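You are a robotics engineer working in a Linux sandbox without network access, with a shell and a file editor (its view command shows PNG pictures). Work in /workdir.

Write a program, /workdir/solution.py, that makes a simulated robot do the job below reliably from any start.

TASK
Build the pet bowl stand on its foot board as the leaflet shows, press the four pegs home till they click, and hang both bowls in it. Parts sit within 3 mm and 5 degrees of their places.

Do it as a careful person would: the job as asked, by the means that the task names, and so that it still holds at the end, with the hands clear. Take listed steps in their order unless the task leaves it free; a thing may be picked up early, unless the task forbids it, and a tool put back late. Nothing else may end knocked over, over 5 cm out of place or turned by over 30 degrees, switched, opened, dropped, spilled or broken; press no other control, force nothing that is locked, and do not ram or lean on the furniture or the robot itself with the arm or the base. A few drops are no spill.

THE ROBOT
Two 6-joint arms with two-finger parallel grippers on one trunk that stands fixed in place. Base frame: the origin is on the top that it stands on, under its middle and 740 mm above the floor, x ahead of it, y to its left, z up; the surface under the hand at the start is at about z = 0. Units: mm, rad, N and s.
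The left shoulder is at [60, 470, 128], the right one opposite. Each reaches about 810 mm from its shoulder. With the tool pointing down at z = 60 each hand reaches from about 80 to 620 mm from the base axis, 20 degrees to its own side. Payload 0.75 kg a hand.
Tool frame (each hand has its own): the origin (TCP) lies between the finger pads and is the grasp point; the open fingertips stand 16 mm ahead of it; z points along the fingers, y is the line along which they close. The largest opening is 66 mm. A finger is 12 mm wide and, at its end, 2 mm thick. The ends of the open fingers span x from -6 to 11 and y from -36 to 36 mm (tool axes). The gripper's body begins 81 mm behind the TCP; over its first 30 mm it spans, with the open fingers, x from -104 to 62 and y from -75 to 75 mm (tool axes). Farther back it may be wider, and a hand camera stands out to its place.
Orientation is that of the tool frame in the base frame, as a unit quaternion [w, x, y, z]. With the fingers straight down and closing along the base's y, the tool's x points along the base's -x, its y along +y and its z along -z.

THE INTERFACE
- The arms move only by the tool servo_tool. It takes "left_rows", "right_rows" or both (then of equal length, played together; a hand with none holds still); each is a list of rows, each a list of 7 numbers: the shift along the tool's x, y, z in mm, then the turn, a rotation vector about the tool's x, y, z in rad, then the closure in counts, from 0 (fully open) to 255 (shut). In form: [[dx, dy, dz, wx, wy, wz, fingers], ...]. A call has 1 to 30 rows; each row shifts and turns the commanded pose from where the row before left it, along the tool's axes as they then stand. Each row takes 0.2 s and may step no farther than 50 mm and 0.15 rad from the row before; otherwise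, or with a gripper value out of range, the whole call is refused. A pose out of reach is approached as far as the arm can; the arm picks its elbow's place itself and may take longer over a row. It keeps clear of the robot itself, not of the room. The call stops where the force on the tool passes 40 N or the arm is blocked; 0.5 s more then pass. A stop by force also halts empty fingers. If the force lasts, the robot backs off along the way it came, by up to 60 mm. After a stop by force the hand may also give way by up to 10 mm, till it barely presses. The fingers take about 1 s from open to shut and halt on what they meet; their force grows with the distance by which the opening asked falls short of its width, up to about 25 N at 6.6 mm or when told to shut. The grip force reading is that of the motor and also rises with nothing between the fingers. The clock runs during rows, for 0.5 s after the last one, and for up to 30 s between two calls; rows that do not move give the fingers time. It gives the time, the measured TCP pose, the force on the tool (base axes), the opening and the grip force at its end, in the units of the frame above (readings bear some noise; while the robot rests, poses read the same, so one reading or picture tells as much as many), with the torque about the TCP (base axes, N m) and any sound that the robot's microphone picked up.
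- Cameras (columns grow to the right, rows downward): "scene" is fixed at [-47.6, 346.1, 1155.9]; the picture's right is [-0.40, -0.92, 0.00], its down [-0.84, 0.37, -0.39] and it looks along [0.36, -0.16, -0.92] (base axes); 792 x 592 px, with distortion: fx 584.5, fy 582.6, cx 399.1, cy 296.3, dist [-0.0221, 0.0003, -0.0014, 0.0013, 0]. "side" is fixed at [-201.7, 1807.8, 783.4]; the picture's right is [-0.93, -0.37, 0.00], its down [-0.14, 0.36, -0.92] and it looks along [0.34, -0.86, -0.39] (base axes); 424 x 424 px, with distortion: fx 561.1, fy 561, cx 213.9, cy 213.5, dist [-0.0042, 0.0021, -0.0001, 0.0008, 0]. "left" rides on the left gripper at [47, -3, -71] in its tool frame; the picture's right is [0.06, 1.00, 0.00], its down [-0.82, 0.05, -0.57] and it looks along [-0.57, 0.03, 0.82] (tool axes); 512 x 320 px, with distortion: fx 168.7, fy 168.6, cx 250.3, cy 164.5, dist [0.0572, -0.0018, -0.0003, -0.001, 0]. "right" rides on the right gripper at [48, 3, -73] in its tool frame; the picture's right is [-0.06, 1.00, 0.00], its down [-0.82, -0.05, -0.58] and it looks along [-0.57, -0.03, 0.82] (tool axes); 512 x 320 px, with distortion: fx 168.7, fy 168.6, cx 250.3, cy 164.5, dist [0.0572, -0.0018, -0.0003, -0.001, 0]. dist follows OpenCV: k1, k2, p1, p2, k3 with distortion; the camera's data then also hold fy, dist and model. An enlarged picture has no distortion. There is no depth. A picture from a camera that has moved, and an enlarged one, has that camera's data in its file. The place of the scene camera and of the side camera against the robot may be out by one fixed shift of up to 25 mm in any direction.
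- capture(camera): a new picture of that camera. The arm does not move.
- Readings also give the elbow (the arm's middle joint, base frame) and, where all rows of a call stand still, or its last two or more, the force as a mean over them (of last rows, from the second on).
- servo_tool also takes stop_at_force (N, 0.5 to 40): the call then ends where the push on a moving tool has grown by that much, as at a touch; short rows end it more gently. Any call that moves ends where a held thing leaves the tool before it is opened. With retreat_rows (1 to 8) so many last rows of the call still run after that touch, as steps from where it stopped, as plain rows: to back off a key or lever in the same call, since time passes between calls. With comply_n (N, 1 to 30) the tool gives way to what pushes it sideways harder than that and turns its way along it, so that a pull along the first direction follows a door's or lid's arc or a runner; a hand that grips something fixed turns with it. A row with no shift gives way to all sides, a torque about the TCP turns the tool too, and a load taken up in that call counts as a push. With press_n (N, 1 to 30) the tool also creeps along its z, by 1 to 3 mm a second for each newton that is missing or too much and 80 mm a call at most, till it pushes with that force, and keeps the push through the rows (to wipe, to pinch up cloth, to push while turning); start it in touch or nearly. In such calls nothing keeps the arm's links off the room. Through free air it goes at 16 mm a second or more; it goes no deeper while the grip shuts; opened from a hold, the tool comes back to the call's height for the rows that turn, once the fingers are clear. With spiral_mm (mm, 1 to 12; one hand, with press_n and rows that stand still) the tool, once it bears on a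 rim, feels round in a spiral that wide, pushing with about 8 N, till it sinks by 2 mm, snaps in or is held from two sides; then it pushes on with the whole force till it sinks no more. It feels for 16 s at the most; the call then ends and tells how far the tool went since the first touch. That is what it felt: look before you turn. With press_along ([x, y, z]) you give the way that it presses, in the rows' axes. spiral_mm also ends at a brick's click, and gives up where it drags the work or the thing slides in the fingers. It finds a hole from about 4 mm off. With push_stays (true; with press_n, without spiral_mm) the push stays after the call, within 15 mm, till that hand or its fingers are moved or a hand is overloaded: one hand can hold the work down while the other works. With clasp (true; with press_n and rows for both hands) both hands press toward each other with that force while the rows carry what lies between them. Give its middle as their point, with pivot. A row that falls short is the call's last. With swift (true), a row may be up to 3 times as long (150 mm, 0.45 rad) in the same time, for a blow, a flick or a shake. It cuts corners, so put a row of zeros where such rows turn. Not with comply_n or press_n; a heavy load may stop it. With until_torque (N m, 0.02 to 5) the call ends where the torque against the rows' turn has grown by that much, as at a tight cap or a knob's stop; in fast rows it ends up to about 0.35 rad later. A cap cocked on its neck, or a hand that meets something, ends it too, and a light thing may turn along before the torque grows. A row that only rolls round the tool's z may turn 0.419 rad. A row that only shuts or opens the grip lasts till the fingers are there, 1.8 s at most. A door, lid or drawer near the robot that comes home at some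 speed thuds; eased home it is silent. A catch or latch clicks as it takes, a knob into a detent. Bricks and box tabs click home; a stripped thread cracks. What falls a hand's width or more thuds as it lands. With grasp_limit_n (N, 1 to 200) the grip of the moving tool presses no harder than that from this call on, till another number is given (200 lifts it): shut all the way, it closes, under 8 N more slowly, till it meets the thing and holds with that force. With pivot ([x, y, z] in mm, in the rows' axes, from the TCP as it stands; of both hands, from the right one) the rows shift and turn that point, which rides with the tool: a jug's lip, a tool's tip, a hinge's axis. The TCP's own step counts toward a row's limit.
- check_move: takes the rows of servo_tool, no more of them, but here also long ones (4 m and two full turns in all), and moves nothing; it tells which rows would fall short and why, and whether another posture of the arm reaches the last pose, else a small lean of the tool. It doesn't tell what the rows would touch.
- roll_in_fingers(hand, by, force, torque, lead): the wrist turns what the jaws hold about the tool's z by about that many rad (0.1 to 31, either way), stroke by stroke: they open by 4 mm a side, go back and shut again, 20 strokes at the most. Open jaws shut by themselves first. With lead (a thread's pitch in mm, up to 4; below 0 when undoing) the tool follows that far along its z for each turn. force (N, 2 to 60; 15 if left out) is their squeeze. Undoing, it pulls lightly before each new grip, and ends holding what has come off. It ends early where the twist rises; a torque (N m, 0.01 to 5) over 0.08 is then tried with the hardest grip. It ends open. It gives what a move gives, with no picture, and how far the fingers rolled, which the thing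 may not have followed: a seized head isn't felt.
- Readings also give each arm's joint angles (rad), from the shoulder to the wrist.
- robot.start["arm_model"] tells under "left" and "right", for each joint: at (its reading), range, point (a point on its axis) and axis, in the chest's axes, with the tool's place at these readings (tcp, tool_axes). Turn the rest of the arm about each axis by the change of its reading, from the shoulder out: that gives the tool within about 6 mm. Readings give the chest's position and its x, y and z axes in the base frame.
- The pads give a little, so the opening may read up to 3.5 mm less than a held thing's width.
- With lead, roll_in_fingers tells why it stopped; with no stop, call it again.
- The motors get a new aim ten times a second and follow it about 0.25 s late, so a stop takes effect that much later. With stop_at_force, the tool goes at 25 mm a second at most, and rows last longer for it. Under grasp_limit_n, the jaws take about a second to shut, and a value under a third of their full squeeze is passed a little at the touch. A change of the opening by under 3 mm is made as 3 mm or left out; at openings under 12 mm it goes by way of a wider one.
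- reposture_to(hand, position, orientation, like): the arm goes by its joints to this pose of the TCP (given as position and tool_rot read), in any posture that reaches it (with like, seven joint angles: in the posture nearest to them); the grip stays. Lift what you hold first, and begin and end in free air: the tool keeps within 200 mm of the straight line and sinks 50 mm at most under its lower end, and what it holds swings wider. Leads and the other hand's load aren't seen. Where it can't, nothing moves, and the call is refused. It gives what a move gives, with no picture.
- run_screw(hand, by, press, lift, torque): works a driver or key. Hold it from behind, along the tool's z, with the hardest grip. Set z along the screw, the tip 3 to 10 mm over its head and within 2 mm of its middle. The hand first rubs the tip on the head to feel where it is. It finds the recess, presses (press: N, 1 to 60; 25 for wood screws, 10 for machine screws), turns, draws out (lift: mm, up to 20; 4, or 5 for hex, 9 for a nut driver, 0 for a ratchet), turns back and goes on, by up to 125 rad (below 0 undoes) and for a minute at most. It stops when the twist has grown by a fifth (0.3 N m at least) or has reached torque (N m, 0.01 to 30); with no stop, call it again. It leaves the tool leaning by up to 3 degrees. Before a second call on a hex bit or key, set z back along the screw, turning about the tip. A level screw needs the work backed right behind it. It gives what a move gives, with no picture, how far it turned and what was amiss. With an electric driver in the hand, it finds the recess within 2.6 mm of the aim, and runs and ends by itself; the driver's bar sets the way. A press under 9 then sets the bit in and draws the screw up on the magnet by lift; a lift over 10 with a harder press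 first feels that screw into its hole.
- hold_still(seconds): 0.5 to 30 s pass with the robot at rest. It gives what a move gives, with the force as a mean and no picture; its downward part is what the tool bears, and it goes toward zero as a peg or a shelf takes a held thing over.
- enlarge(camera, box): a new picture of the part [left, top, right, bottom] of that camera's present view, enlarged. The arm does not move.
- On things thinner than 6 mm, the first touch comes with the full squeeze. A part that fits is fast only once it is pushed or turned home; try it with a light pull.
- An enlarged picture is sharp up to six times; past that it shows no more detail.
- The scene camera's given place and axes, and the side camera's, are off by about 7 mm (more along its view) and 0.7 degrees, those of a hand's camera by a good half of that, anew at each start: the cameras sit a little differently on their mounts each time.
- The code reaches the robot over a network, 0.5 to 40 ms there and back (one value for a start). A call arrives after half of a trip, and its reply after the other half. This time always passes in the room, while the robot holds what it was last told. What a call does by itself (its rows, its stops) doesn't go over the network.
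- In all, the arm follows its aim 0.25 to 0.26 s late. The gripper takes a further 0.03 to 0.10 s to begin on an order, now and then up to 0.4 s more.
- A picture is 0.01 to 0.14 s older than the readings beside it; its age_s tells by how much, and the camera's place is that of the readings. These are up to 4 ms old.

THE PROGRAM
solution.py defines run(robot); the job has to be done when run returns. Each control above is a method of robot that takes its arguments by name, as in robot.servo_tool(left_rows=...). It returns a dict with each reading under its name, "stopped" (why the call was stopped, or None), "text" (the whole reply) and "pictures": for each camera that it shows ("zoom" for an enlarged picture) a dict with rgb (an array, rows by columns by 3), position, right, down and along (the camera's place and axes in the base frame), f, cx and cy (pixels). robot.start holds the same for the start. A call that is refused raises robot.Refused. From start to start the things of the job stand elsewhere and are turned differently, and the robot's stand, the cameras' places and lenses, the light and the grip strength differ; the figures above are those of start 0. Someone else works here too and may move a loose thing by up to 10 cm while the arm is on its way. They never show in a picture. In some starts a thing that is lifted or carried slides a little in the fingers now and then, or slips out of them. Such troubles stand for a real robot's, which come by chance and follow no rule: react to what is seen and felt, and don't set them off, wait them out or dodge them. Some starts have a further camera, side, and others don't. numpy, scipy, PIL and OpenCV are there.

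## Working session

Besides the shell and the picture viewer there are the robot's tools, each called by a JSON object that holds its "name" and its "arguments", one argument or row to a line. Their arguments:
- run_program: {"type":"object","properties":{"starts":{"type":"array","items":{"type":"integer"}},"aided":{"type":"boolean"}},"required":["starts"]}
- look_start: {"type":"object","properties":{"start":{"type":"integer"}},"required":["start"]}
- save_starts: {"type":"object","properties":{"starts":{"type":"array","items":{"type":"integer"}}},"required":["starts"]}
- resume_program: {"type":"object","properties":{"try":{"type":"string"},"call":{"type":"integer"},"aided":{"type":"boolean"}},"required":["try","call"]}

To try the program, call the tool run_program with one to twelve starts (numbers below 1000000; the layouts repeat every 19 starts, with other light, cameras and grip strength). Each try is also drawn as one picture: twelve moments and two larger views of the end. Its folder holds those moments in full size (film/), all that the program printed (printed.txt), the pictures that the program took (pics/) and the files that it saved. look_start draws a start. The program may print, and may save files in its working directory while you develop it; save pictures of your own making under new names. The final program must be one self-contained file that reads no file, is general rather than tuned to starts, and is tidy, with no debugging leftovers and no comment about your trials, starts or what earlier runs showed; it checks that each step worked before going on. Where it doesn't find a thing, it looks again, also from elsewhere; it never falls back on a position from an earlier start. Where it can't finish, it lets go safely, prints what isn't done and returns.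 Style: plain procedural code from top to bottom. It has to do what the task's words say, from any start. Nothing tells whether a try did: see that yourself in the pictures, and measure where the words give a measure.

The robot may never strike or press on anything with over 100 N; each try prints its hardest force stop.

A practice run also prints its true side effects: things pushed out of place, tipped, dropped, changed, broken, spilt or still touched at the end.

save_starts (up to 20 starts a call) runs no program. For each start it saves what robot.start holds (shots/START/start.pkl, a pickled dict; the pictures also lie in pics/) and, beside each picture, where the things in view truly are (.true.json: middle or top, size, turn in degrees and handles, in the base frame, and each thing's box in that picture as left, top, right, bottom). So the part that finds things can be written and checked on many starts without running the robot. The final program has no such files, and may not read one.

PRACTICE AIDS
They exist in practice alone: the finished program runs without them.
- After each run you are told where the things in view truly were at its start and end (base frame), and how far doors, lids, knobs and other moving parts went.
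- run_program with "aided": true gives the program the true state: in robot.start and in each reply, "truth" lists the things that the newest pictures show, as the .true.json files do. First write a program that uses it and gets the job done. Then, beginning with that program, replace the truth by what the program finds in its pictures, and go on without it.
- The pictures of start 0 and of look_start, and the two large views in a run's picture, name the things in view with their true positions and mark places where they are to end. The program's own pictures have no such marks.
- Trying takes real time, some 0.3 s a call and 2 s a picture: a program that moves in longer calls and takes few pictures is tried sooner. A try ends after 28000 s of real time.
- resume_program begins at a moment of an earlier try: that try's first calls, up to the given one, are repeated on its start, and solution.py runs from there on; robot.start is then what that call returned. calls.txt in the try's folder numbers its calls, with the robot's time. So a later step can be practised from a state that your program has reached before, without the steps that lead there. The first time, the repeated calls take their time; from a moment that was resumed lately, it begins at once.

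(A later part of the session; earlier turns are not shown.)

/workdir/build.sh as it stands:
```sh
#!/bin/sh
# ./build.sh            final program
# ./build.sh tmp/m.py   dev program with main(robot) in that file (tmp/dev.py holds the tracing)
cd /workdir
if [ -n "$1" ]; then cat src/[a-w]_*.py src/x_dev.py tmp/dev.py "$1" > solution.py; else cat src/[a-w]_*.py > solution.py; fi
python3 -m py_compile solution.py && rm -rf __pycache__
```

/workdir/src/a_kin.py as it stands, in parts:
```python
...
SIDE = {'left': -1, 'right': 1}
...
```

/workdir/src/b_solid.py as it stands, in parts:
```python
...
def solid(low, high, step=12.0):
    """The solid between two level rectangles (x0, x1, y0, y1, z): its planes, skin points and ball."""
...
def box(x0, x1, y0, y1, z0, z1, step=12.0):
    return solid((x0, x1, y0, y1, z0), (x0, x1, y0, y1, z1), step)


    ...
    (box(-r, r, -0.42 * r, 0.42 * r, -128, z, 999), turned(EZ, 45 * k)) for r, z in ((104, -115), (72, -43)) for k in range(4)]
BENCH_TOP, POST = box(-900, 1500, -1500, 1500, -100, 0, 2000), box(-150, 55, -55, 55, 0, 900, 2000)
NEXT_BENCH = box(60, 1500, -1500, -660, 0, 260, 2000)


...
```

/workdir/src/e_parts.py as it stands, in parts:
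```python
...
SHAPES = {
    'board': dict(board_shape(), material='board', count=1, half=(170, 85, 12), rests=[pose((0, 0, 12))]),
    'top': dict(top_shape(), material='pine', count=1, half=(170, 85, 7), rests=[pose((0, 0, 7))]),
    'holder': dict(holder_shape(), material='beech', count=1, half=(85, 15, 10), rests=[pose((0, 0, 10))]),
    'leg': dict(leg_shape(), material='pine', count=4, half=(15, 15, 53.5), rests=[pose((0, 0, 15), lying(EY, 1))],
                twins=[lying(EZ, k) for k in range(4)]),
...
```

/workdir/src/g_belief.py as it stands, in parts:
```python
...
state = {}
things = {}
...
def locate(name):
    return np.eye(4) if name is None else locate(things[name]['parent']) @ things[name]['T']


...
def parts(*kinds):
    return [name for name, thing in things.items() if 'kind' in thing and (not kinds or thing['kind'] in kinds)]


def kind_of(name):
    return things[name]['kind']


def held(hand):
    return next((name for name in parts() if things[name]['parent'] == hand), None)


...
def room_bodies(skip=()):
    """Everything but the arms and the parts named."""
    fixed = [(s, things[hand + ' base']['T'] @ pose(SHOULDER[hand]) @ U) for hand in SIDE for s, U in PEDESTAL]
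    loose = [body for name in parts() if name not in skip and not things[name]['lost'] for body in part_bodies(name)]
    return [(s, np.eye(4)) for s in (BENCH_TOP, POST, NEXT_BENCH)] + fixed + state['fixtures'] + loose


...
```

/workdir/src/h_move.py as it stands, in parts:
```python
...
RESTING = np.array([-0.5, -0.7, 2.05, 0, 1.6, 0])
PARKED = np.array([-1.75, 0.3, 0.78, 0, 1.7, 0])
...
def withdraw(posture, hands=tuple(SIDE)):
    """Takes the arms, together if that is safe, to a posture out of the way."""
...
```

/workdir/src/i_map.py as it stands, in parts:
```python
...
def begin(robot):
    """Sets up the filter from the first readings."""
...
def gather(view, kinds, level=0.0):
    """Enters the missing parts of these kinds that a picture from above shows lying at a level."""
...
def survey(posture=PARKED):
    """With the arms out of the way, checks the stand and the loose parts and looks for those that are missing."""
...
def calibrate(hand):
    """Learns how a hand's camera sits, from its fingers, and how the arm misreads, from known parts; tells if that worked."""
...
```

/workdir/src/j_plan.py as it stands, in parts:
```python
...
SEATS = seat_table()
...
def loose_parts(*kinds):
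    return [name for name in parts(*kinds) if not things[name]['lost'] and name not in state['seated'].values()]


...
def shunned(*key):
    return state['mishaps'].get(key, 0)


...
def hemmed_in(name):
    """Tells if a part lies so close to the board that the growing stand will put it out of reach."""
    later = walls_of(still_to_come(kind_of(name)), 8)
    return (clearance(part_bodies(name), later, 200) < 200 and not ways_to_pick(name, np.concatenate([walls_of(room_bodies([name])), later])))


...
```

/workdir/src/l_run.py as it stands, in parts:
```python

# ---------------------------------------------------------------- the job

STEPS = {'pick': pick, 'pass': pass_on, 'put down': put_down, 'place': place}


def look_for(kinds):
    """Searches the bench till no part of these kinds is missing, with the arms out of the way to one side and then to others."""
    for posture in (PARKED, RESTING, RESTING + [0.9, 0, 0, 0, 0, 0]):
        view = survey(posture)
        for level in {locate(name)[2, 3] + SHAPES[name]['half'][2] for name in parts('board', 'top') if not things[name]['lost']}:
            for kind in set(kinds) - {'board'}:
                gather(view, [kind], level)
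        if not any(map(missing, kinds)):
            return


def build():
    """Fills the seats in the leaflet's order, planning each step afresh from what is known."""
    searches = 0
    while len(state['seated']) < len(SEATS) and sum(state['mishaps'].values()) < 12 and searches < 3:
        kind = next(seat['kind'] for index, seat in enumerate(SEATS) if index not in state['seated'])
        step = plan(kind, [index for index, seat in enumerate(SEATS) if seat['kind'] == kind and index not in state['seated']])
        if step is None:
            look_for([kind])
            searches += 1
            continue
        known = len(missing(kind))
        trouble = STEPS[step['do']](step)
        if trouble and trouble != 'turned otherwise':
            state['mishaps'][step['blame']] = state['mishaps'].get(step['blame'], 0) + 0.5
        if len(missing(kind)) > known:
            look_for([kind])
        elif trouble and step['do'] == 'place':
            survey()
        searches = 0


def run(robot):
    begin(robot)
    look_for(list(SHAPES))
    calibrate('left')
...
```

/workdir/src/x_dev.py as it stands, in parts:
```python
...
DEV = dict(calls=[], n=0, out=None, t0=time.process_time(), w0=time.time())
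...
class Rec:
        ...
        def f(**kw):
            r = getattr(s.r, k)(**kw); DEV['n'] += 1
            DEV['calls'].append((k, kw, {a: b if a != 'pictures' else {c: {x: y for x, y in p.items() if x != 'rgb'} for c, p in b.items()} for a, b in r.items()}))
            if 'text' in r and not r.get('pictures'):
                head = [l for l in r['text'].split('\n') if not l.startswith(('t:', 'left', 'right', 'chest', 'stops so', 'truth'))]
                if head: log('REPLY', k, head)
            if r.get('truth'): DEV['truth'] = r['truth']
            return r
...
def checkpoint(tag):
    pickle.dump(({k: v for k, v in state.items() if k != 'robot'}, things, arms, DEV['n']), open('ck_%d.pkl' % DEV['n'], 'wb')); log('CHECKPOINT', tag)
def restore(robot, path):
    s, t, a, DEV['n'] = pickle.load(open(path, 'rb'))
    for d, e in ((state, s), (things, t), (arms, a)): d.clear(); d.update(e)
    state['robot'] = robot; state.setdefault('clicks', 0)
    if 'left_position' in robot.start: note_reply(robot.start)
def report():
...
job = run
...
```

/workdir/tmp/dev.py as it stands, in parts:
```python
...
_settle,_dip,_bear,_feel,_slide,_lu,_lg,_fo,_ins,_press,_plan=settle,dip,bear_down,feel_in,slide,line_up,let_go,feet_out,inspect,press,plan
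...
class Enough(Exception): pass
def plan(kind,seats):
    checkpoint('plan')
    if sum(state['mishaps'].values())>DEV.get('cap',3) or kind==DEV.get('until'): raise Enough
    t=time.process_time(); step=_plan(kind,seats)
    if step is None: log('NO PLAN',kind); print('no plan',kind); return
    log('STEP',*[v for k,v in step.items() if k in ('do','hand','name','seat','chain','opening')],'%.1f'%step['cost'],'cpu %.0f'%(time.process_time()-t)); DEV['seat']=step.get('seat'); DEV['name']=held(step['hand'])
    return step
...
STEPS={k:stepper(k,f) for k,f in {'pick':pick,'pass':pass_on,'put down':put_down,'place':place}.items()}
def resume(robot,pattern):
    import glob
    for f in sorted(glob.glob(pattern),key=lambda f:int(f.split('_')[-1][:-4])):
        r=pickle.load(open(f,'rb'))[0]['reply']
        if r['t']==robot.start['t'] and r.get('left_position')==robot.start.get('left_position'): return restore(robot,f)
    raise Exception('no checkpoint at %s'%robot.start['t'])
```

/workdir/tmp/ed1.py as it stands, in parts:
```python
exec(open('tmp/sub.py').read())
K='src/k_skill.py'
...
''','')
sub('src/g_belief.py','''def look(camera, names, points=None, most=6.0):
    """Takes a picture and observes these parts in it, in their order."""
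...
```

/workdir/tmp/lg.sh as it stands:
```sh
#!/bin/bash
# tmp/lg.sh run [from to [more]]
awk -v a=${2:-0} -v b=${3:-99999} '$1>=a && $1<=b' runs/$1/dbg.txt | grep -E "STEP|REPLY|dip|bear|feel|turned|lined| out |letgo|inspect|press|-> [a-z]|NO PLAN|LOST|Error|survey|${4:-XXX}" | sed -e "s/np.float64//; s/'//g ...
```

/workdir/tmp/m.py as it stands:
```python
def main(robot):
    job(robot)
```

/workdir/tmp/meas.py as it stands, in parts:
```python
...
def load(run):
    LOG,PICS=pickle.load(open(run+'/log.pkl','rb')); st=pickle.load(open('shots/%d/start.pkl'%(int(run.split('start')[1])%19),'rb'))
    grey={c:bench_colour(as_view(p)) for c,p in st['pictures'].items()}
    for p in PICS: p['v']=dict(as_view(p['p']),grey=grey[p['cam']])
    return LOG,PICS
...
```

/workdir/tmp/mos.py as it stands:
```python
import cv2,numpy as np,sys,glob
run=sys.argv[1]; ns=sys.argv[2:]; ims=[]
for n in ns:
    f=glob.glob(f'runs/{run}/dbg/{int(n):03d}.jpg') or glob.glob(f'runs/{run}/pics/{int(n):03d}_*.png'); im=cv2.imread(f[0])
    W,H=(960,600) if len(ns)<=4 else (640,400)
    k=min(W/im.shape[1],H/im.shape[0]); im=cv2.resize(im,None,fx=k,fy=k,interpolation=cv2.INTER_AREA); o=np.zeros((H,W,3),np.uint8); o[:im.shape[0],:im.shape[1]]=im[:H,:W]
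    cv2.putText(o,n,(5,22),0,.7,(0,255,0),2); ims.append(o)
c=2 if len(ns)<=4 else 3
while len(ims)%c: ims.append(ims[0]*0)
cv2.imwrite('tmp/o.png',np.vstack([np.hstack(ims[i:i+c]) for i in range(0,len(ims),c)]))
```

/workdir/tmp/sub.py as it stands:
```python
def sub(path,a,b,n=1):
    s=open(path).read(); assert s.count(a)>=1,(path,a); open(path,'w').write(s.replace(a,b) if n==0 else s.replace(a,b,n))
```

View /workdir/tmp/o.png

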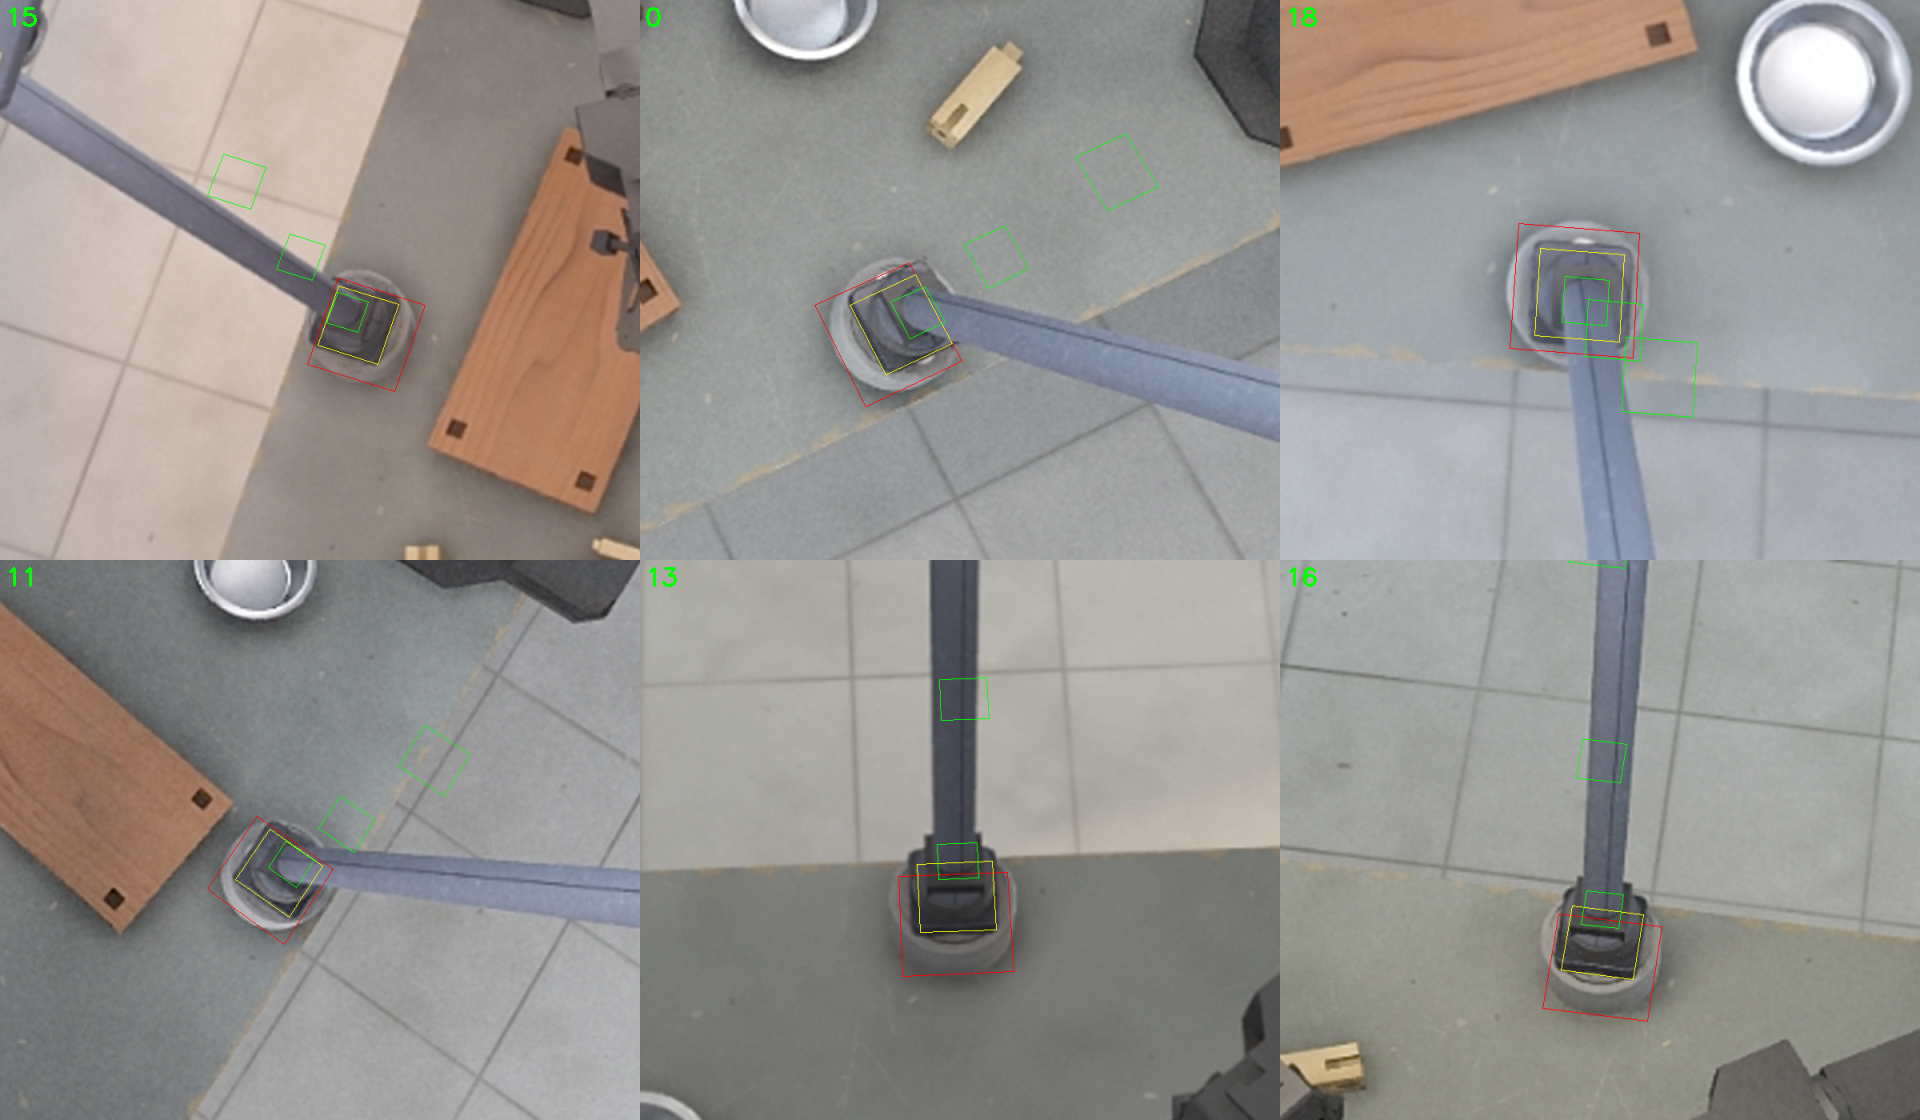

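```bash
cd /workdir && cat > tmp/ed.py <<'EOF'
exec(open('tmp/sub.py').read())
sub('src/b_solid.py','''BENCH_TOP, POST = box(-900, 1500, -1500, 1500, -100, 0, 2000), box(-150, 55, -55, 55, 0, 900, 2000)
NEXT_BENCH = box(60, 1500, -1500, -660, 0, 260, 2000)
''','''BENCH_TOP, NEXT_BENCH = box(-900, 1500, -1500, 1500, -100, 0, 2000), box(60, 1500, -1500, -660, 0, 260, 2000)
MAST = [box(-54, 54, -54, 54, 0, 45, 2000), box(-45, 40, -40, 40, 45, 125, 2000), solid((-45, 28, -28, 28, 125), (-400, 28, -28, 28, 900), 2000)]
''')
sub('src/g_belief.py',"for s in (BENCH_TOP, POST, NEXT_BENCH)]","for s in [BENCH_TOP, NEXT_BENCH] + MAST]")
open('src/l_run.py','w').write('''

# ---------------------------------------------------------------- the job

STEPS = {'pick': pick, 'pass': pass_on, 'put down': put_down, 'place': place}


def look_for(kinds):
    """Searches the bench till no part of these kinds is missing, with the arms out of the way to one side and then to others."""
    for posture in (PARKED, RESTING, RESTING + [0.9, 0, 0, 0, 0, 0]):
        view = survey(posture)
        for level in {locate(name)[2, 3] + SHAPES[name]['half'][2] for name in parts('board', 'top') if not things[name]['lost']}:
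            for kind in set(kinds) - {'board'}:
                gather(view, [kind], level)
        if not any(map(missing, kinds)):
            return


def kind_due():
    return next((seat['kind'] for index, seat in enumerate(SEATS) if index not in state['seated']), None)


def next_step():
    """Plans for the part in hand, else for one that the stand would hem in, else for those whose turn it is."""
    in_hand = [held(hand) for hand in SIDE if held(hand)]
    early = [name for name in loose_parts('long rail', 'end rail', 'cross rail', 'peg', 'bowl')
             if not in_hand and len(state['seated']) == 1 and things[name]['handled'] < 2 and hemmed_in(name)]
    for names in [in_hand] if in_hand else [[name] for name in early] + [loose_parts(kind_due())]:
        for squeeze in (0, 3, 6) if names else ():
            step = plan(names, squeeze)
            if step:
                return step
    return None


def build():
    """Fills the seats in the leaflet's order, planning each step afresh from what is known."""
    searches = 0
    while kind_due() and sum(state['mishaps'].values()) < 12 and searches < 3:
        step = next_step()
        if step is None:
            look_for([kind_due()])
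            searches += 1
            continue
        name = step.get('name') or held(step['hand'])
        trouble = STEPS[step['do']](step)
        things[name]['handled'] += step['do'] in ('pass', 'put down')
        if trouble and trouble != 'turned otherwise':
            state['mishaps'][step['blame']] = shunned(*step['blame']) + 0.5
        if things[name]['lost']:
            look_for([kind_of(name)])
        elif trouble and step['do'] == 'place':
            survey()
        searches = 0


def run(robot):
    begin(robot)
    look_for(list(SHAPES))
    calibrate('left')
    calibrate('right')
    build()
    withdraw(RESTING)
''')
sub('tmp/dev.py',"def plan(kind,seats):\n    checkpoint('plan')\n","_next=next_step\ndef next_step():\n    checkpoint('plan'); kind=kind_due()\n")
sub('tmp/dev.py',"step=_plan(kind,seats)","step=_next()")
sub('src/x_dev.py',"state.setdefault('clicks', 0)\n","state.setdefault('clicks', 0); [things[n].setdefault('handled', 0) for n in parts()]\n")
open('tmp/m.py','w').write('''def main(robot):
    if robot.start['t'] < 1: return job(robot)
    resume(robot, '/workdir/runs/024_start*/ck_*.pkl'); state['mishaps'].clear(); DEV['cap'] = 2
    build(); withdraw(RESTING)
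''')
EOF
python3 tmp/ed.py; ./build.sh tmp/m.py; export OMP_NUM_THREADS=1; (timeout 570 python3 tmp/sim.py 15 13 > tmp/s1.txt 2>&1 &) ; timeout 560 python3 tmp/sim.py 11 3 10 > tmp/s2.txt 2>&1;  cat tmp/s1.txt tmp/s2.txt | cut -c1-200; grep -c . runs/024_start0/calls.txt; grep -E "STEP" runs/024_start0/dbg.txt | awk '$1>600 && $1<660' | cut -c1-100
```

```text
15 |le R0 pass >L0 |le R0 pass >L0 |le R0 pass >L20 |le R0 pass >L20 |lo L0 >L0 |lo R20 >R20 |en L0 >L0 |en L20 >L20 |cr R20 >R20 |to L0 >L0 |pe L0 put |pe L38 >L42 |pe L0 put |pe L38 >L42 |pe R38 >R4
13 |le R0 pass >L0 |le R0 pass >L0 |le R0 put |le L0 pass >R0 |le R0 put |le L0 pass >R0 |lo R20 >R20 |lo L35 put |lo L20 >L20 |en L0 >L0 |en L20 put |en R0 >R0 |cr R20 >R20 |to L12 >L12 |pe L38 >L42 
11 SQ3 |pe* R20 put |lo* L20 put |le R0 pass >L20 |le R0 pass >L0 |le R20 pass >L0 |le R0 put |le L20 pass >R20 |lo L0 >L0 |lo L20 >L20 |en L20 >L20 |en L20 >L20 |cr R20 >R20 |to L0 >L0 |pe L20 >L20 |
3 |le R0 pass >L0 |le R0 pass >L0 |le R0 pass >L35 |le R0 put |le L0 pass >R0 |lo L35 put |lo L20 >L20 |lo R0 >R0 |en L0 >L0 |en L0 put |en R0 >R0 |cr R20 >R20 |to L12 >L12 |pe R38 >R42 |pe L20 put |p
10 |le R0 pass >L0 |le R0 pass >L0 |le R0 pass >L20 |le R0 put |le L0 pass >R0 |lo L0 >L0 |lo L20 put |lo L0 >L0 |en L0 >L0 |en L0 put |en R0 >R0 |cr R20 put |cr L0 >L0 |to L0 >L0 |pe L0 put |pe L38 >
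1377
628   660 STEP pick left peg 4 46 [('left', 3)] 1.6 cpu 1
638   676 STEP place left 13 44.8 [('left', 13)] 1.3 cpu 0
```

{"name": "resume_program", "arguments": {
  "try": "024_start9",
  "call": 613
}}

```text
start 9: the program ran to its end; ended at 651 s after 0 calls; force stops 0; side effects: none; picture: runs/025_start9/film.png
truly, at the start (base frame, mm): foot board middle [169.0, 216.0, 12.0], turned 15.0 degrees; stand leg middle [177.0, -307.0, 15.0], turned -151.0 degrees; stand leg middle [263.0, -301.0, 15.0], turned -170.0 degrees; stand leg middle [312.0, -254.0, 15.0], turned -170.0 degrees; stand leg middle [369.0, -286.0, 15.0], turned -178.0 degrees; long rail middle [407.0, 188.0, 14.0], turned -89.0 degrees; end rail middle [402.0, 565.0, 14.0], turned -175.0 degrees; long rail middle [448.0, 189.0, 14.0], turned -89.0 degrees; end rail middle [382.0, 646.0, 14.0], turned 146.0 degrees; narrow cross rail middle [515.0, -256.0, 10.0], turned 162.0 degrees; two-hole stand top middle [350.0, 448.0, 7.0], turned -1.0 degrees; steel pet bowl middle [171.0, -85.0, 20.0], turned -111.0 degrees; steel pet bowl middle [410.0, -116.0, 20.0], turned -89.0 degrees; dark peg middle [500.0, 253.0, 25.0], turned -93.0 degrees; dark peg middle [498.0, 209.0, 25.0], turned -93.0 degrees; dark peg middle [380.0, -7.0, 7.0], turned 144.0 degrees
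truly, at the end (base frame, mm): foot board middle [169.0, 216.0, 12.0], turned 15.0 degrees; stand leg middle [12.0, 243.0, 60.0], turned -75.0 degrees; stand leg middle [293.0, 317.0, 60.0], turned -165.0 degrees; stand leg middle [326.0, 189.0, 60.0], turned 105.0 degrees; stand leg middle [46.0, 115.0, 60.0], turned 15.0 degrees; long rail middle [186.0, 152.0, 100.0], turned 15.0 degrees; end rail middle [309.0, 253.0, 100.0], turned 105.0 degrees; long rail middle [153.0, 280.0, 100.0], turned -165.0 degrees; end rail middle [29.0, 180.0, 100.0], turned -75.0 degrees; narrow cross rail middle [169.0, 216.0, 104.0], turned -75.0 degrees; two-hole stand top middle [169.0, 216.0, 121.0], turned -165.0 degrees; steel pet bowl middle [171.0, -85.0, 20.0], turned -111.0 degrees; steel pet bowl middle [410.0, -116.0, 20.0], turned -89.0 degrees; dark peg middle [500.0, 253.0, 25.0], turned -93.0 degrees; dark peg middle [498.0, 209.0, 25.0], turned -93.0 degrees; dark peg middle [380.0, -7.0, 7.0], turned 144.0 degrees
Traceback (most recent call last):
  File "solution.py", line 2356, in run
    main(robot)
    ~~~~^^^^^^^
  File "solution.py", line 2419, in main
    resume(robot, '/workdir/runs/024_start*/ck_*.pkl'); state['mishaps'].clear(); DEV['cap'] = 2
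    ~~~~~~^^^^^^^^^^^^^^^^^^^^^^^^^^^^^^^^^^^^^^^^^^^^
  File "solution.py", line 2416, in resume
    raise Exception('no checkpoint at %s'%robot.start['t'])
Exception: no checkpoint at 651.1

seated -1 cpu 1 wall 452
```

```bash
cd /workdir && python3 - <<'EOF'
s=open('tmp/dev.py').read(); i=s.index('def resume(')
s=s[:i]+'''def resume(robot,*runs):
    import glob
    for run in runs:
        for d in glob.glob('/workdir/runs/%s*'%run):
            if not os.path.exists(d+'/calls.pkl'): continue
            calls=pickle.load(open(d+'/calls.pkl','rb')); ns=sorted(int(f.split('_')[-1][:-4]) for f in glob.glob(d+'/ck_*.pkl'))
            base=ns[-1]-len(calls)
            for n in ns:
                if n>base:
                    r=calls[n-base-1][2]
                    if r.get('t')==robot.start['t'] and r.get('left_position')==robot.start.get('left_position'): return restore(robot,d+'/ck_%d.pkl'%n)
    raise Exception('no checkpoint at %s'%robot.start['t'])
'''
open('tmp/dev.py','w').write(s)
import pickle
c=pickle.load(open('runs/024_start9/calls.pkl','rb')); print(c[612][0],c[612][2].keys(),c[612][2].get('t'))
EOF
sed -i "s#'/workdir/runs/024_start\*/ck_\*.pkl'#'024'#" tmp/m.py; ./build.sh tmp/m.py
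```

```text
enlarge dict_keys(['stopped', 'text', '3.95 times; it has an f, cx and cy of its own', 'pictures']) None
```

{"name": "resume_program", "arguments": {
  "try": "024_start9",
  "call": 613
}}

```text
start 9: the program ran to its end; ended at 651 s after 0 calls; force stops 0; side effects: none; picture: runs/026_start9/film.png
truly, at the start (base frame, mm): foot board middle [169.0, 216.0, 12.0], turned 15.0 degrees; stand leg middle [177.0, -307.0, 15.0], turned -151.0 degrees; stand leg middle [263.0, -301.0, 15.0], turned -170.0 degrees; stand leg middle [312.0, -254.0, 15.0], turned -170.0 degrees; stand leg middle [369.0, -286.0, 15.0], turned -178.0 degrees; long rail middle [407.0, 188.0, 14.0], turned -89.0 degrees; end rail middle [402.0, 565.0, 14.0], turned -175.0 degrees; long rail middle [448.0, 189.0, 14.0], turned -89.0 degrees; end rail middle [382.0, 646.0, 14.0], turned 146.0 degrees; narrow cross rail middle [515.0, -256.0, 10.0], turned 162.0 degrees; two-hole stand top middle [350.0, 448.0, 7.0], turned -1.0 degrees; steel pet bowl middle [171.0, -85.0, 20.0], turned -111.0 degrees; steel pet bowl middle [410.0, -116.0, 20.0], turned -89.0 degrees; dark peg middle [500.0, 253.0, 25.0], turned -93.0 degrees; dark peg middle [498.0, 209.0, 25.0], turned -93.0 degrees; dark peg middle [380.0, -7.0, 7.0], turned 144.0 degrees
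truly, at the end (base frame, mm): foot board middle [169.0, 216.0, 12.0], turned 15.0 degrees; stand leg middle [12.0, 243.0, 60.0], turned -75.0 degrees; stand leg middle [293.0, 317.0, 60.0], turned -165.0 degrees; stand leg middle [326.0, 189.0, 60.0], turned 105.0 degrees; stand leg middle [46.0, 115.0, 60.0], turned 15.0 degrees; long rail middle [186.0, 152.0, 100.0], turned 15.0 degrees; end rail middle [309.0, 253.0, 100.0], turned 105.0 degrees; long rail middle [153.0, 280.0, 100.0], turned -165.0 degrees; end rail middle [29.0, 180.0, 100.0], turned -75.0 degrees; narrow cross rail middle [169.0, 216.0, 104.0], turned -75.0 degrees; two-hole stand top middle [169.0, 216.0, 121.0], turned -165.0 degrees; steel pet bowl middle [171.0, -85.0, 20.0], turned -111.0 degrees; steel pet bowl middle [410.0, -116.0, 20.0], turned -89.0 degrees; dark peg middle [500.0, 253.0, 25.0], turned -93.0 degrees; dark peg middle [498.0, 209.0, 25.0], turned -93.0 degrees; dark peg middle [380.0, -7.0, 7.0], turned 144.0 degrees
Traceback (most recent call last):
  File "solution.py", line 2356, in run
    main(robot)
    ~~~~^^^^^^^
  File "solution.py", line 2425, in main
    resume(robot, '024'); state['mishaps'].clear(); DEV['cap'] = 2
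    ~~~~~~^^^^^^^^^^^^^^
  File "solution.py", line 2422, in resume
    raise Exception('no checkpoint at %s'%robot.start['t'])
Exception: no checkpoint at 651.1

seated -1 cpu 0 wall 0
```

```bash
cd /workdir && python3 - <<'EOF'
s=open('tmp/dev.py').read(); i=s.index('def resume(')
s=s[:i]+'''def resume(robot,*runs):
    import glob
    best=[]
    for f in [f for run in runs for f in glob.glob('/workdir/runs/%s*/ck_*.pkl'%run)]:
        r=pickle.load(open(f,'rb'))[0]['reply']; dt=robot.start['t']-r['t']
        if -0.2<dt<60: best.append((0.02*dt+sum(np.abs(np.subtract(r[h+'_position'],robot.start.get(h+'_position',r[h+'_position']))).max() for h in SIDE),f))
    print('resume',min(best)); restore(robot,min(best)[1])
'''
open('tmp/dev.py','w').write(s)
EOF
./build.sh tmp/m.py
```

```text
(no output)
```

{"name": "resume_program", "arguments": {
  "try": "024_start9",
  "call": 613
}}

```text
start 9: the program ran to its end; ended at 1217 s after 586 calls; force stops 1, the hardest at 46 N; side effects: stand bowl0 is still touched; picture: runs/027_start9/film.png
truly, at the start (base frame, mm): foot board middle [169.0, 216.0, 12.0], turned 15.0 degrees; stand leg middle [177.0, -307.0, 15.0], turned -151.0 degrees; stand leg middle [263.0, -301.0, 15.0], turned -170.0 degrees; stand leg middle [312.0, -254.0, 15.0], turned -170.0 degrees; stand leg middle [369.0, -286.0, 15.0], turned -178.0 degrees; long rail middle [407.0, 188.0, 14.0], turned -89.0 degrees; end rail middle [402.0, 565.0, 14.0], turned -175.0 degrees; long rail middle [448.0, 189.0, 14.0], turned -89.0 degrees; end rail middle [382.0, 646.0, 14.0], turned 146.0 degrees; narrow cross rail middle [515.0, -256.0, 10.0], turned 162.0 degrees; two-hole stand top middle [350.0, 448.0,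 7.0], turned -1.0 degrees; steel pet bowl middle [171.0, -85.0, 20.0], turned -111.0 degrees; steel pet bowl middle [410.0, -116.0, 20.0], turned -89.0 degrees; dark peg middle [500.0, 253.0, 25.0], turned -93.0 degrees; dark peg middle [498.0, 209.0, 25.0], turned -93.0 degrees; dark peg middle [380.0, -7.0, 7.0], turned 144.0 degrees
truly, at the end (base frame, mm): foot board middle [169.0, 216.0, 12.0], turned 15.0 degrees; stand leg middle [12.0, 243.0, 61.0], turned -75.0 degrees; stand leg middle [293.0, 316.0, 61.0], turned -165.0 degrees; stand leg middle [326.0, 189.0, 61.0], turned 105.0 degrees; stand leg middle [45.0, 115.0, 61.0], turned 15.0 degrees; long rail middle [186.0, 152.0, 100.0], turned 15.0 degrees; end rail middle [310.0, 252.0, 100.0], turned 105.0 degrees; long rail middle [152.0, 280.0, 100.0], turned -165.0 degrees; end rail middle [29.0, 179.0, 100.0], turned -75.0 degrees; narrow cross rail middle [169.0, 216.0, 104.0], turned -75.0 degrees; two-hole stand top middle [168.0, 215.0, 121.0], turned -165.0 degrees; steel pet bowl middle [28.0, 952.0, 320.0], turned 11.0 degrees; steel pet bowl middle [410.0, -116.0, 20.0], turned -89.0 degrees; dark peg middle [45.0, 115.0, 119.0], turned -107.0 degrees; dark peg middle [12.0, 243.0, 121.0], turned 94.0 degrees; dark peg middle [326.0, 189.0, 119.0], turned 146.0 degrees
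resume (np.float64(0.7100000000000171), '/workdir/runs/024_start9/ck_613.pkl')
peg 1 place does not go in
bowl 1 place beside its seat
bowl 1 pick missed
bowl 1 pick missed
bowl 1 place stopped in row 10 (left hand): the force
seated 14 cpu 38 wall 1116
```

```bash
cd /workdir && tmp/lg.sh 027_start9 | cut -c1-125 | awk '!/ out \[0\] 0/ || 1' | head -170
```

```text
613 651 STEP pick left peg 1 46 [(left, 0)] 0.0 cpu 0
624 666 STEP place left 13 44.3 [(left, 13)] 0.0 cpu 0
638 678 lined 0 tilt 1 [[-0.2 -0.5 32.8]] [0.5 0.6 0.2]
639 680 dip 7.3 [[-0.9 -0.0 24.2]] [1.6 1.2 0.2] F [-3.5, 3.2, 3.0]
641 680 out [0] 0 [[-0.6 -0.1 24.2]] [1.6 1. 0.2]
644 682 out [0] 0 [[0.2 -1.0 24.4]] [-0.9 -0.7 -0.1]
647 683 out [0] 0 [[0.7 -1.3 23.8]] [-1.1 -0.7 -0. ]
655 687 lined 0 tilt 0 [[-0.6 -0.3 34.6]] [0.2 0.6 0.3]
656 688 dip 9.1 [[-0.9 0.2 24.2]] [1.5 1.4 0.3] F [-3.4, 4.0, 2.3]
658 688 out [0] 0 [[-0.6 0.3 24.2]] [1.5 1.5 0.3]
661 690 out [0] 0 [[0.2 -0.7 24.3]] [-1.1 -1. 0. ]
664 692 out [0] 0 [[1.0 -1.2 24.0]] [-1.1 -0.9 0.2]
675 698 lined 0 tilt 3 [[0.1 -0.2 34.5]] [-0.6 -0.8 0.2]
676 700 dip 9.0 [[0.1 0.2 24.4]] [ 0.7 -0.1 0.3] F [-2.6, 2.3, 0.2]
678 700 out [0] 0 [[0.7 0.2 24.4]] [ 0.7 -0.6 0.3]
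681 702 out [0] 0 [[2.7 -0.7 24.0]] [-1. -1.8 0.2]
692 708 lined 0 tilt 0 [[0.5 0.1 33.5]] [0.4 0.6 0.9]
693 709 dip 8.0 [[0.4 0.7 24.5]] [1.5 1.4 0.9] F [0.0, 0.5, 5.5]
695 709 out [0] 0 [[0.7 0.7 24.5]] [1.5 1.4 0.9]
698 711 out [0] 0 [[2.2 -0.5 24.6]] [-1.1 -1.7 0.2]
701 713 out [0] 0 [[2.9 -1.1 24.1]] [-1. -1.4 0.2]
704 715 out [0] 0 [[3.2 -0.9 24.0]] [-1.2 -1.3 0.4]
715 721 lined 0 tilt 2 [[-1.0 -0.2 32.4]] [ 0.1 -0. 0.4]
716 723 dip 6.9 [[-1.4 -0.2 25.2]] [1.1 0.5 0.3] F [-4.0, 4.6, -2.0]
718 723 out [0] 0 [[-1.0 -0.1 25.1]] [1.1 0.6 0.3]
721 724 out [0] 0 [[-0.4 -1.0 25.0]] [-0.9 -0.4 0.1]
724 726 out [0] 0 [[0.5 -1.2 24.6]] [-1. -0.4 0. ]
738 736 lined 0 tilt 2 [[0.9 -0.9 33.4]] [ 0.5 -0.5 1.1]
739 737 dip 7.9 [[1.6 -2.3 26.5]] [ 1.3 -0.1 1.1] F [-4.5, 4.6, -1.4]
741 737 out [0] 0 [[1.8 -1.9 26.0]] [ 1.3 -0.2 1.1]
744 739 out [0] 0 [[1.6 -2.2 24.9]] [-1. -0.4 0.5]
747 740 out [0] 0 [[3.0 -2.7 24.4]] [-1.2 -1. -0.1]
758 747 lined 0 tilt 2 [[-0.4 1.0 32.7]] [-0.2 0.4 -0. ]
759 748 dip 7.2 [[0.3 -0.1 28.5]] [0.4 0.7 0.3] F [-2.2, 1.9, 1.0]
760 750 dip 3.0 [[0.1 0.2 25.4]] [0.9 1. 0.3] F [-4.9, 4.8, 0.5]
762 750 out [0] 0 [[0.6 0.1 25.3]] [0.8 0.6 0.3]
765 751 out [0] 0 [[1.5 -0.7 25.2]] [-1.2 -1.3 0.2]
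768 753 out [0] 0 [[1.6 -0.8 25.0]] [-1.2 -0.8 0.4]
771 755 out [0] 0 [[1.6 -0.9 24.9]] [-1.2 -0.6 0. ]
782 761 lined 0 tilt 2 [[-1.0 -1.8 33.9]] [-0.4 -0.1 0.1]
783 763 dip 8.4 [[-0.8 -2.2 25.7]] [0.8 0.5 0.4] F [-5.9, 5.7, -2.5]
785 763 out [0] 0 [[-0.6 -2.2 25.5]] [0.8 0.4 0.4]
790 764 out [1] 1 [[-0.3 -2.6 25.6]] [-1.2 -0.5 0.3]
790 764 insert left peg 1 13 -> does not go in cpu 7.0
791 767 place . -> does not go in cpu 7.8
800 781 survey -> . cpu 1.1
800 781 STEP place left 12 44.3 [(left, 13)] 0.0 cpu 0
816 805 lined 0 tilt 8 [[0.2 -0.4 33.7]] [-0.2 0.4 -0.4]
817 807 dip 8.2 [[0.2 0.0 25.7]] [ 1.3 -0.2 -0.3] F [2.5, 3.2, 7.1]
819 807 out [0] 0 [[-0.2 0.3 25.2]] [ 1.7 0.1 -0.3]
824 808 out [0] 0 [[1.5 -3.2 25.2]] [-5.2 -3.3 0.2]
834 815 lined 0 tilt 17 [[0.3 -0.2 33.1]] [-1.5 -0.5 -0.8]
835 816 dip 7.6 [[0.5 -0.2 25.0]] [ 0.5 -1.1 -0.8] F [0.5, 3.8, 1.1]
837 816 out [0] 0 [[0.1 0.1 25.0]] [ 0.9 -0.7 -0.8]
842 818 out [0] 1 [[1.0 -3.0 21.6]] [-1.3 0.5 0.4]
854 826 lined 0 tilt 5 [[-0.0 -0.6 34.1]] [-1.1 0.7 0.1]
855 827 dip 8.6 [[0.1 0.2 25.2]] [ 1. -0.3 -0.2] F [0.5, 1.2, 6.0]
857 827 out [0] 0 [[1.0 -0.6 25.0]] [-0.2 -1.6 -0. ]
860 829 out [0] 0 [[-1.6 0.4 18.8]] [0.6 1.1 0.1]
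863 831 out [0] 0 [[2.6 -4.7 12.5]] [-6.4 -5.9 -0.1]
868 834 out [0] 1 [[0.3 -2.0 8.1]] [-1.1 -0.3 0.3]
868 834 letgo [[0.3 -2.0 8.1]] [-1.1 -0.3 0.3] F [0.3, 0.8, 7.6]
877 842 inspect True [[1.5 1.9 0.5]] [ 0.5 -5.7 -0.1] sd [0.8 0.7 1.4 1.4 3.3 2. ]
886 852 REPLY servo_tool [heard: snap]
886 854 dip 4.0 [[1.4 1.9 0.5]] [ 0.5 -5.6 -0.1] F [-0.7, 6.7, 10.3]
888 857 pressed left
888 857 STEP pick left peg 2 46 [(left, 0)] 0.0 cpu 0
898 873 STEP place left 11 44.3 [(left, 13)] -0.0 cpu 0
911 886 lined 0 tilt 2 [[0.1 -0.1 33.5]] [ 0.4 -0.3 -0.3]
912 887 dip 8.0 [[0.4 0.4 25.9]] [ 1.5 -0.7 -0.4] F [-0.9, -0.7, 4.7]
914 887 out [0] 0 [[0.5 -0.3 25.6]] [ 0.7 -0.8 -0.4]
917 889 out [0] 0 [[0.9 -1.4 18.8]] [-0.4 0.1 -0.1]
920 890 out [0] 0 [[0.4 -2.5 12.0]] [-0.6 0.2 -0.1]
923 892 out [0] 0 [[0.4 -2.3 7.9]] [-0.6 0.3 -0.1]
926 894 out [0] 0 [[0.3 -1.9 7.5]] [-0.3 0.3 -0.1]
929 895 out [0] 0 [[0.4 -2.4 6.9]] [-0.6 0.1 -0.2]
929 895 letgo [[0.4 -2.4 6.9]] [-0.6 0.1 -0.2] F [-0.5, -1.6, 13.2]
935 899 inspect True [[-0.4 -0.2 10.3]] [-1.1 -0.4 -0. ] sd [0.6 0.7 0.4 1. 1.2 2. ]
942 906 dip 4.0 [[-0.2 -0.3 10.3]] [-1.2 -0.4 0. ] F [-0.3, 6.3, 5.6]
943 906 REPLY servo_tool [heard: snap]
943 908 bear 10 None short [ 0. -0.8 -0.3] tilt 0 F [-0.5, -1.0, 19.6]
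945 912 pressed left
945 912 STEP pick left peg 4 46 [(left, 3)] 1.6 cpu 1
957 929 STEP place left 14 44.3 [(left, 13)] 1.2 cpu 0
975 947 lined 0 tilt 40 [[0.4 -0.3 34.6]] [-0. -0.3 0. ]
976 948 dip 9.1 [[-0.6 -0.6 25.1]] [0.6 1.9 0.2] F [-0.1, 1.4, 3.5]
978 948 out [0] 0 [[-0.7 -2.9 24.5]] [-2.6 2. 0.2]
981 951 out [0] 0 [[-0.3 -0.7 19.1]] [ 1.7 -0.3 -0.3]
984 952 out [0] 0 [[0.0 -2.1 12.5]] [ 0.4 -0.3 0.1]
989 954 out [0] 0 [[0.3 0.2 10.2]] [ 1.6 -0.2 0.3]
992 956 out [0] 0 [[1.1 -1.6 9.9]] [ 2.4 -0.4 0.5]
992 956 letgo [[1.1 -1.6 9.9]] [ 2.4 -0.4 0.5] F [-4.3, 1.9, 12.8]
1001 962 inspect True [[-1.9 -1.4 9.1]] [-0.5 0.7 0.4] sd [0.4 0.5 0.5 1. 0.8 2. ]
1008 973 dip 4.0 [[-1.9 -1.4 9.1]] [-0.4 0.7 0.4] F [-4.6, 2.9, 3.3]
1009 973 REPLY servo_tool [heard: snap]
1009 974 bear 10 None short [-0.5 -0.9 -0.2] tilt 0 F [3.7, 0.3, 23.2]
1011 978 pressed left
1011 978 STEP pick left peg 3 36 [(left, 9), (left, 3)] 3.4 cpu 2
1026 1002 STEP put down left 44.3 [(left, 13), (left, 3)] 3.0 cpu 2
1031 1016 dip 2.8 
1031 1016 letgo
1035 1020 STEP pick left peg 3 46 [(left, 3)] 2.1 cpu 1
1045 1031 STEP place left 13 44.3 [(left, 13)] 1.8 cpu 0
1063 1049 lined 0 tilt 43 [[0.0 -0.1 34.0]] [-0.1 0.1 -0.3]
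1064 1051 dip 8.5 [[0.4 0.8 24.5]] [ 1.3 0.3 -0.2] F [-1.2, 0.1, 2.6]
1066 1051 out [0] 0 [[0.7 0.8 24.4]] [ 1.6 -0.2 -0.2]
1069 1052 out [0] 0 [[1.8 0.9 19.8]] [ 0. -1.1 0.1]
1072 1054 out [0] 0 [[2.9 1.6 10.6]] [ 1.2 -1.9 0.2]
1075 1056 out [0] 0 [[3.7 1.3 8.9]] [-0.1 -1. 0.2]
1078 1058 out [0] 0 [[3.6 0.9 8.1]] [-0. -0.6 0.2]
1081 1059 out [0] 0 [[3.6 1.4 6.6]] [ 0.2 -0.9 0.3]
1081 1059 letgo [[3.6 1.4 6.6]] [ 0.2 -0.9 0.3] F [0.9, 0.4, 7.3]
1090 1066 inspect True [[-0.3 -0.1 15.2]] [-3. 2.6 0.3] sd [0.6 0.6 0.5 0.9 1. 2. ]
1097 1074 dip 4.0 [[-0.3 -0.3 15.0]] [-3.1 2.9 0.2] F [-2.5, 2.3, 2.5]
1098 1074 REPLY servo_tool [heard: snap]
1098 1076 bear 10 None short [ 0.7 1.7 -0.4] tilt 0 F [1.4, -4.2, 20.4]
1100 1079 pressed left
1100 1079 STEP pick left bowl 1 38 [(left, 0)] -0.0 cpu 0
1110 1092 STEP place left 16 35.6 [(left, 10)] -0.0 cpu 0
1132 1114 lined 0.0 tilt 1 [[1.0 -0.9 18.4]] [-1.1 -1.1 -0.7]
1133 1115 dip 5.1 [[0.4 -0.7 10.4]] [ 0.2 -0.7 -0.9] F [2.3, -1.8, 9.0]
1133 1115 letgo [[0.4 -0.7 10.4]] [ 0.2 -0.7 -0.9] F [2.3, -1.8, 9.0]
1139 1119 inspect True [[-2.1 -8.6 6.9]] [-5.3 1.2 -0.4] sd [0.6 0.6 0.4 0.4 0.3 0.9]
1139 1119 make_sure left bowl 1 16 -> beside its seat 
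1139 1119 place . -> beside its seat cpu 1.6
1149 1136 survey -> . cpu 0.7
1149 1136 STEP pick left bowl 1 21 [(left, 0)] 0.6 cpu 0
1160 1156 pick . -> missed 
1160 1156 STEP pick left bowl 1 38 [(left, 5)] 0.0 cpu 0
1171 1172 pick . -> missed 
1171 1172 STEP pick left bowl 1 38 [(left, 0)] 0.5 cpu 0
1181 1185 STEP place left 15 36.4 [(left, 10)] -0.0 cpu 0
1188 1196 REPLY servo_tool [stopped in row 10 (left hand): the force on the tool passed its limit at 46 N (the readings are f
1188 1199 slide left . 0.1 -> stopped in row 10 (left hand): the force on the tool passed its limit at 46 N (the readings are
1188 1199 lay_on left bowl 1 15 -> stopped in row 10 (left hand): the force on the tool passed its limit at 46 N (the reading
1189 1201 place . -> stopped in row 10 (left hand): the force on the tool passed its limit at 46 N (the readings are from aft
1199 1217 survey -> . cpu 1.0
```

```bash
cd /workdir && tmp/lg.sh 027_start9 636 648 "obs|slid|settle" | cut -c1-150; python3 tmp/mos.py 027_start9 640 641 643 646
```

```text
636 678 settle True 2 [-0.3 2. -2.9 -0.4 -0.5 0.1] -> [-0. 0.4 1.1 -0.7 -1.1 -0.2]
637 678 obs right top True 0.98 [-0.2 0. 0.1 0. -0.1 -0. ] prior [0.3 0.3 0.3 0.1 0.1 0.1]
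637 678 obs right peg 1 False 0.32 [-0.9 0.9 0.5 0.1 0.1 0. ] prior [0.5 0.4 0.7 0.4 0.6 1.3]
638 678 obs left top True 0.98 [ 0. 0. -0.2 -0. 0.1 0.1] prior [0.3 0.3 0.4 0.2 0.1 0.1]
638 678 obs left peg 1 True 0.79 [-0.1 -0. 0.3 -0. -0.2 -0. ] prior [0.3 0.1 0.5 0.4 0.6 1.3]
638 678 settle True 0 [ 0. 0.5 0.7 -0.8 -1. -0.2] -> [ 0. 0.5 0.7 -0.8 -1. -0.2]
638 678 lined 0 tilt 1 [[-0.2 -0.5 32.8]] [0.5 0.6 0.2]
639 680 dip 7.3 [[-0.9 -0.0 24.2]] [1.6 1.2 0.2] F [-3.5, 3.2, 3.0]
640 680 obs right top True 1.00 [-0.2 0.1 -0. -0. -0.1 -0.1] prior [0.2 0.2 0.2 0.1 0.1 0.1]
640 680 obs right peg 1 False 0.57 [-0.8 0.7 4. -0.3 1. 0.1] prior [1.6 0.4 0.9 0.4 4. 1.3]
641 680 obs left top True 0.95 [-0.2 0.2 -0.3 0.1 -0. -0.1] prior [0.3 0.3 0.5 0.2 0.1 0.1]
641 680 obs left peg 1 True 0.75 [ 0.2 -0. -0.1 0. -0.5 0. ] prior [1.5 0.1 0.8 0.4 4. 1.3]
641 680 out [0] 0 [[-0.6 -0.1 24.2]] [1.6 1. 0.2]
642 682 slide left . 0.1 -> None 
642 682 slid [[-0.0 -1.0 24.6]] [-0.9 -0.3 -0.1] F [3.2, -1.6, 10.5]
643 682 obs right top True 0.99 [-0.3 0.2 0.3 0.1 -0. -0.1] prior [0.3 0.2 0.3 0.1 0.1 0.1]
643 682 obs right peg 1 False 0.63 [-2. 0.5 3.5 -0.1 5.1 0. ] prior [1.8 0.4 1. 0.4 5.2 1.3]
644 682 obs left top True 0.95 [ 0.1 -0.1 0.2 0. 0. -0. ] prior [0.3 0.3 0.4 0.1 0.1 0.1]
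644 682 obs left peg 1 True 0.79 [ 0.2 0. -0.2 0.1 -0.4 0. ] prior [1.7 0.2 0.9 0.4 5.2 1.3]
644 682 out [0] 0 [[0.2 -1.0 24.4]] [-0.9 -0.7 -0.1]
645 683 slide left . 0.1 -> None 
645 683 slid [[0.4 -1.4 23.7]] [-1.1 -0.4 -0. ] F [-3.0, 2.8, 13.8]
646 683 obs right top True 1.00 [-0.1 0.1 0.2 0. -0. -0. ] prior [0.2 0.2 0.2 0.1 0.1 0.1]
646 683 obs right peg 1 False 0.64 [-1.7 0.6 5.3 -0.2 1.9 0.1] prior [1.9 0.4 1.1 0.4 5.8 1.4]
647 683 obs left top True 0.95 [ 0. -0.1 -0.4 0. 0. -0. ] prior [0.2 0.2 0.3 0.1 0.1 0.1]
647 683 obs left peg 1 True 0.79 [ 0.2 -0. -0.1 0.1 -0.4 0. ] prior [1.8 0.2 1. 0.4 5.8 1.4]
647 683 out [0] 0 [[0.7 -1.3 23.8]] [-1.1 -0.7 -0. ]
648 685 slide left . 0.1 -> None 
648 685 slid [[-0.6 -1.2 33.9]] [0.1 0.2 0. ] F [-5.0, 5.0, -3.3]
```

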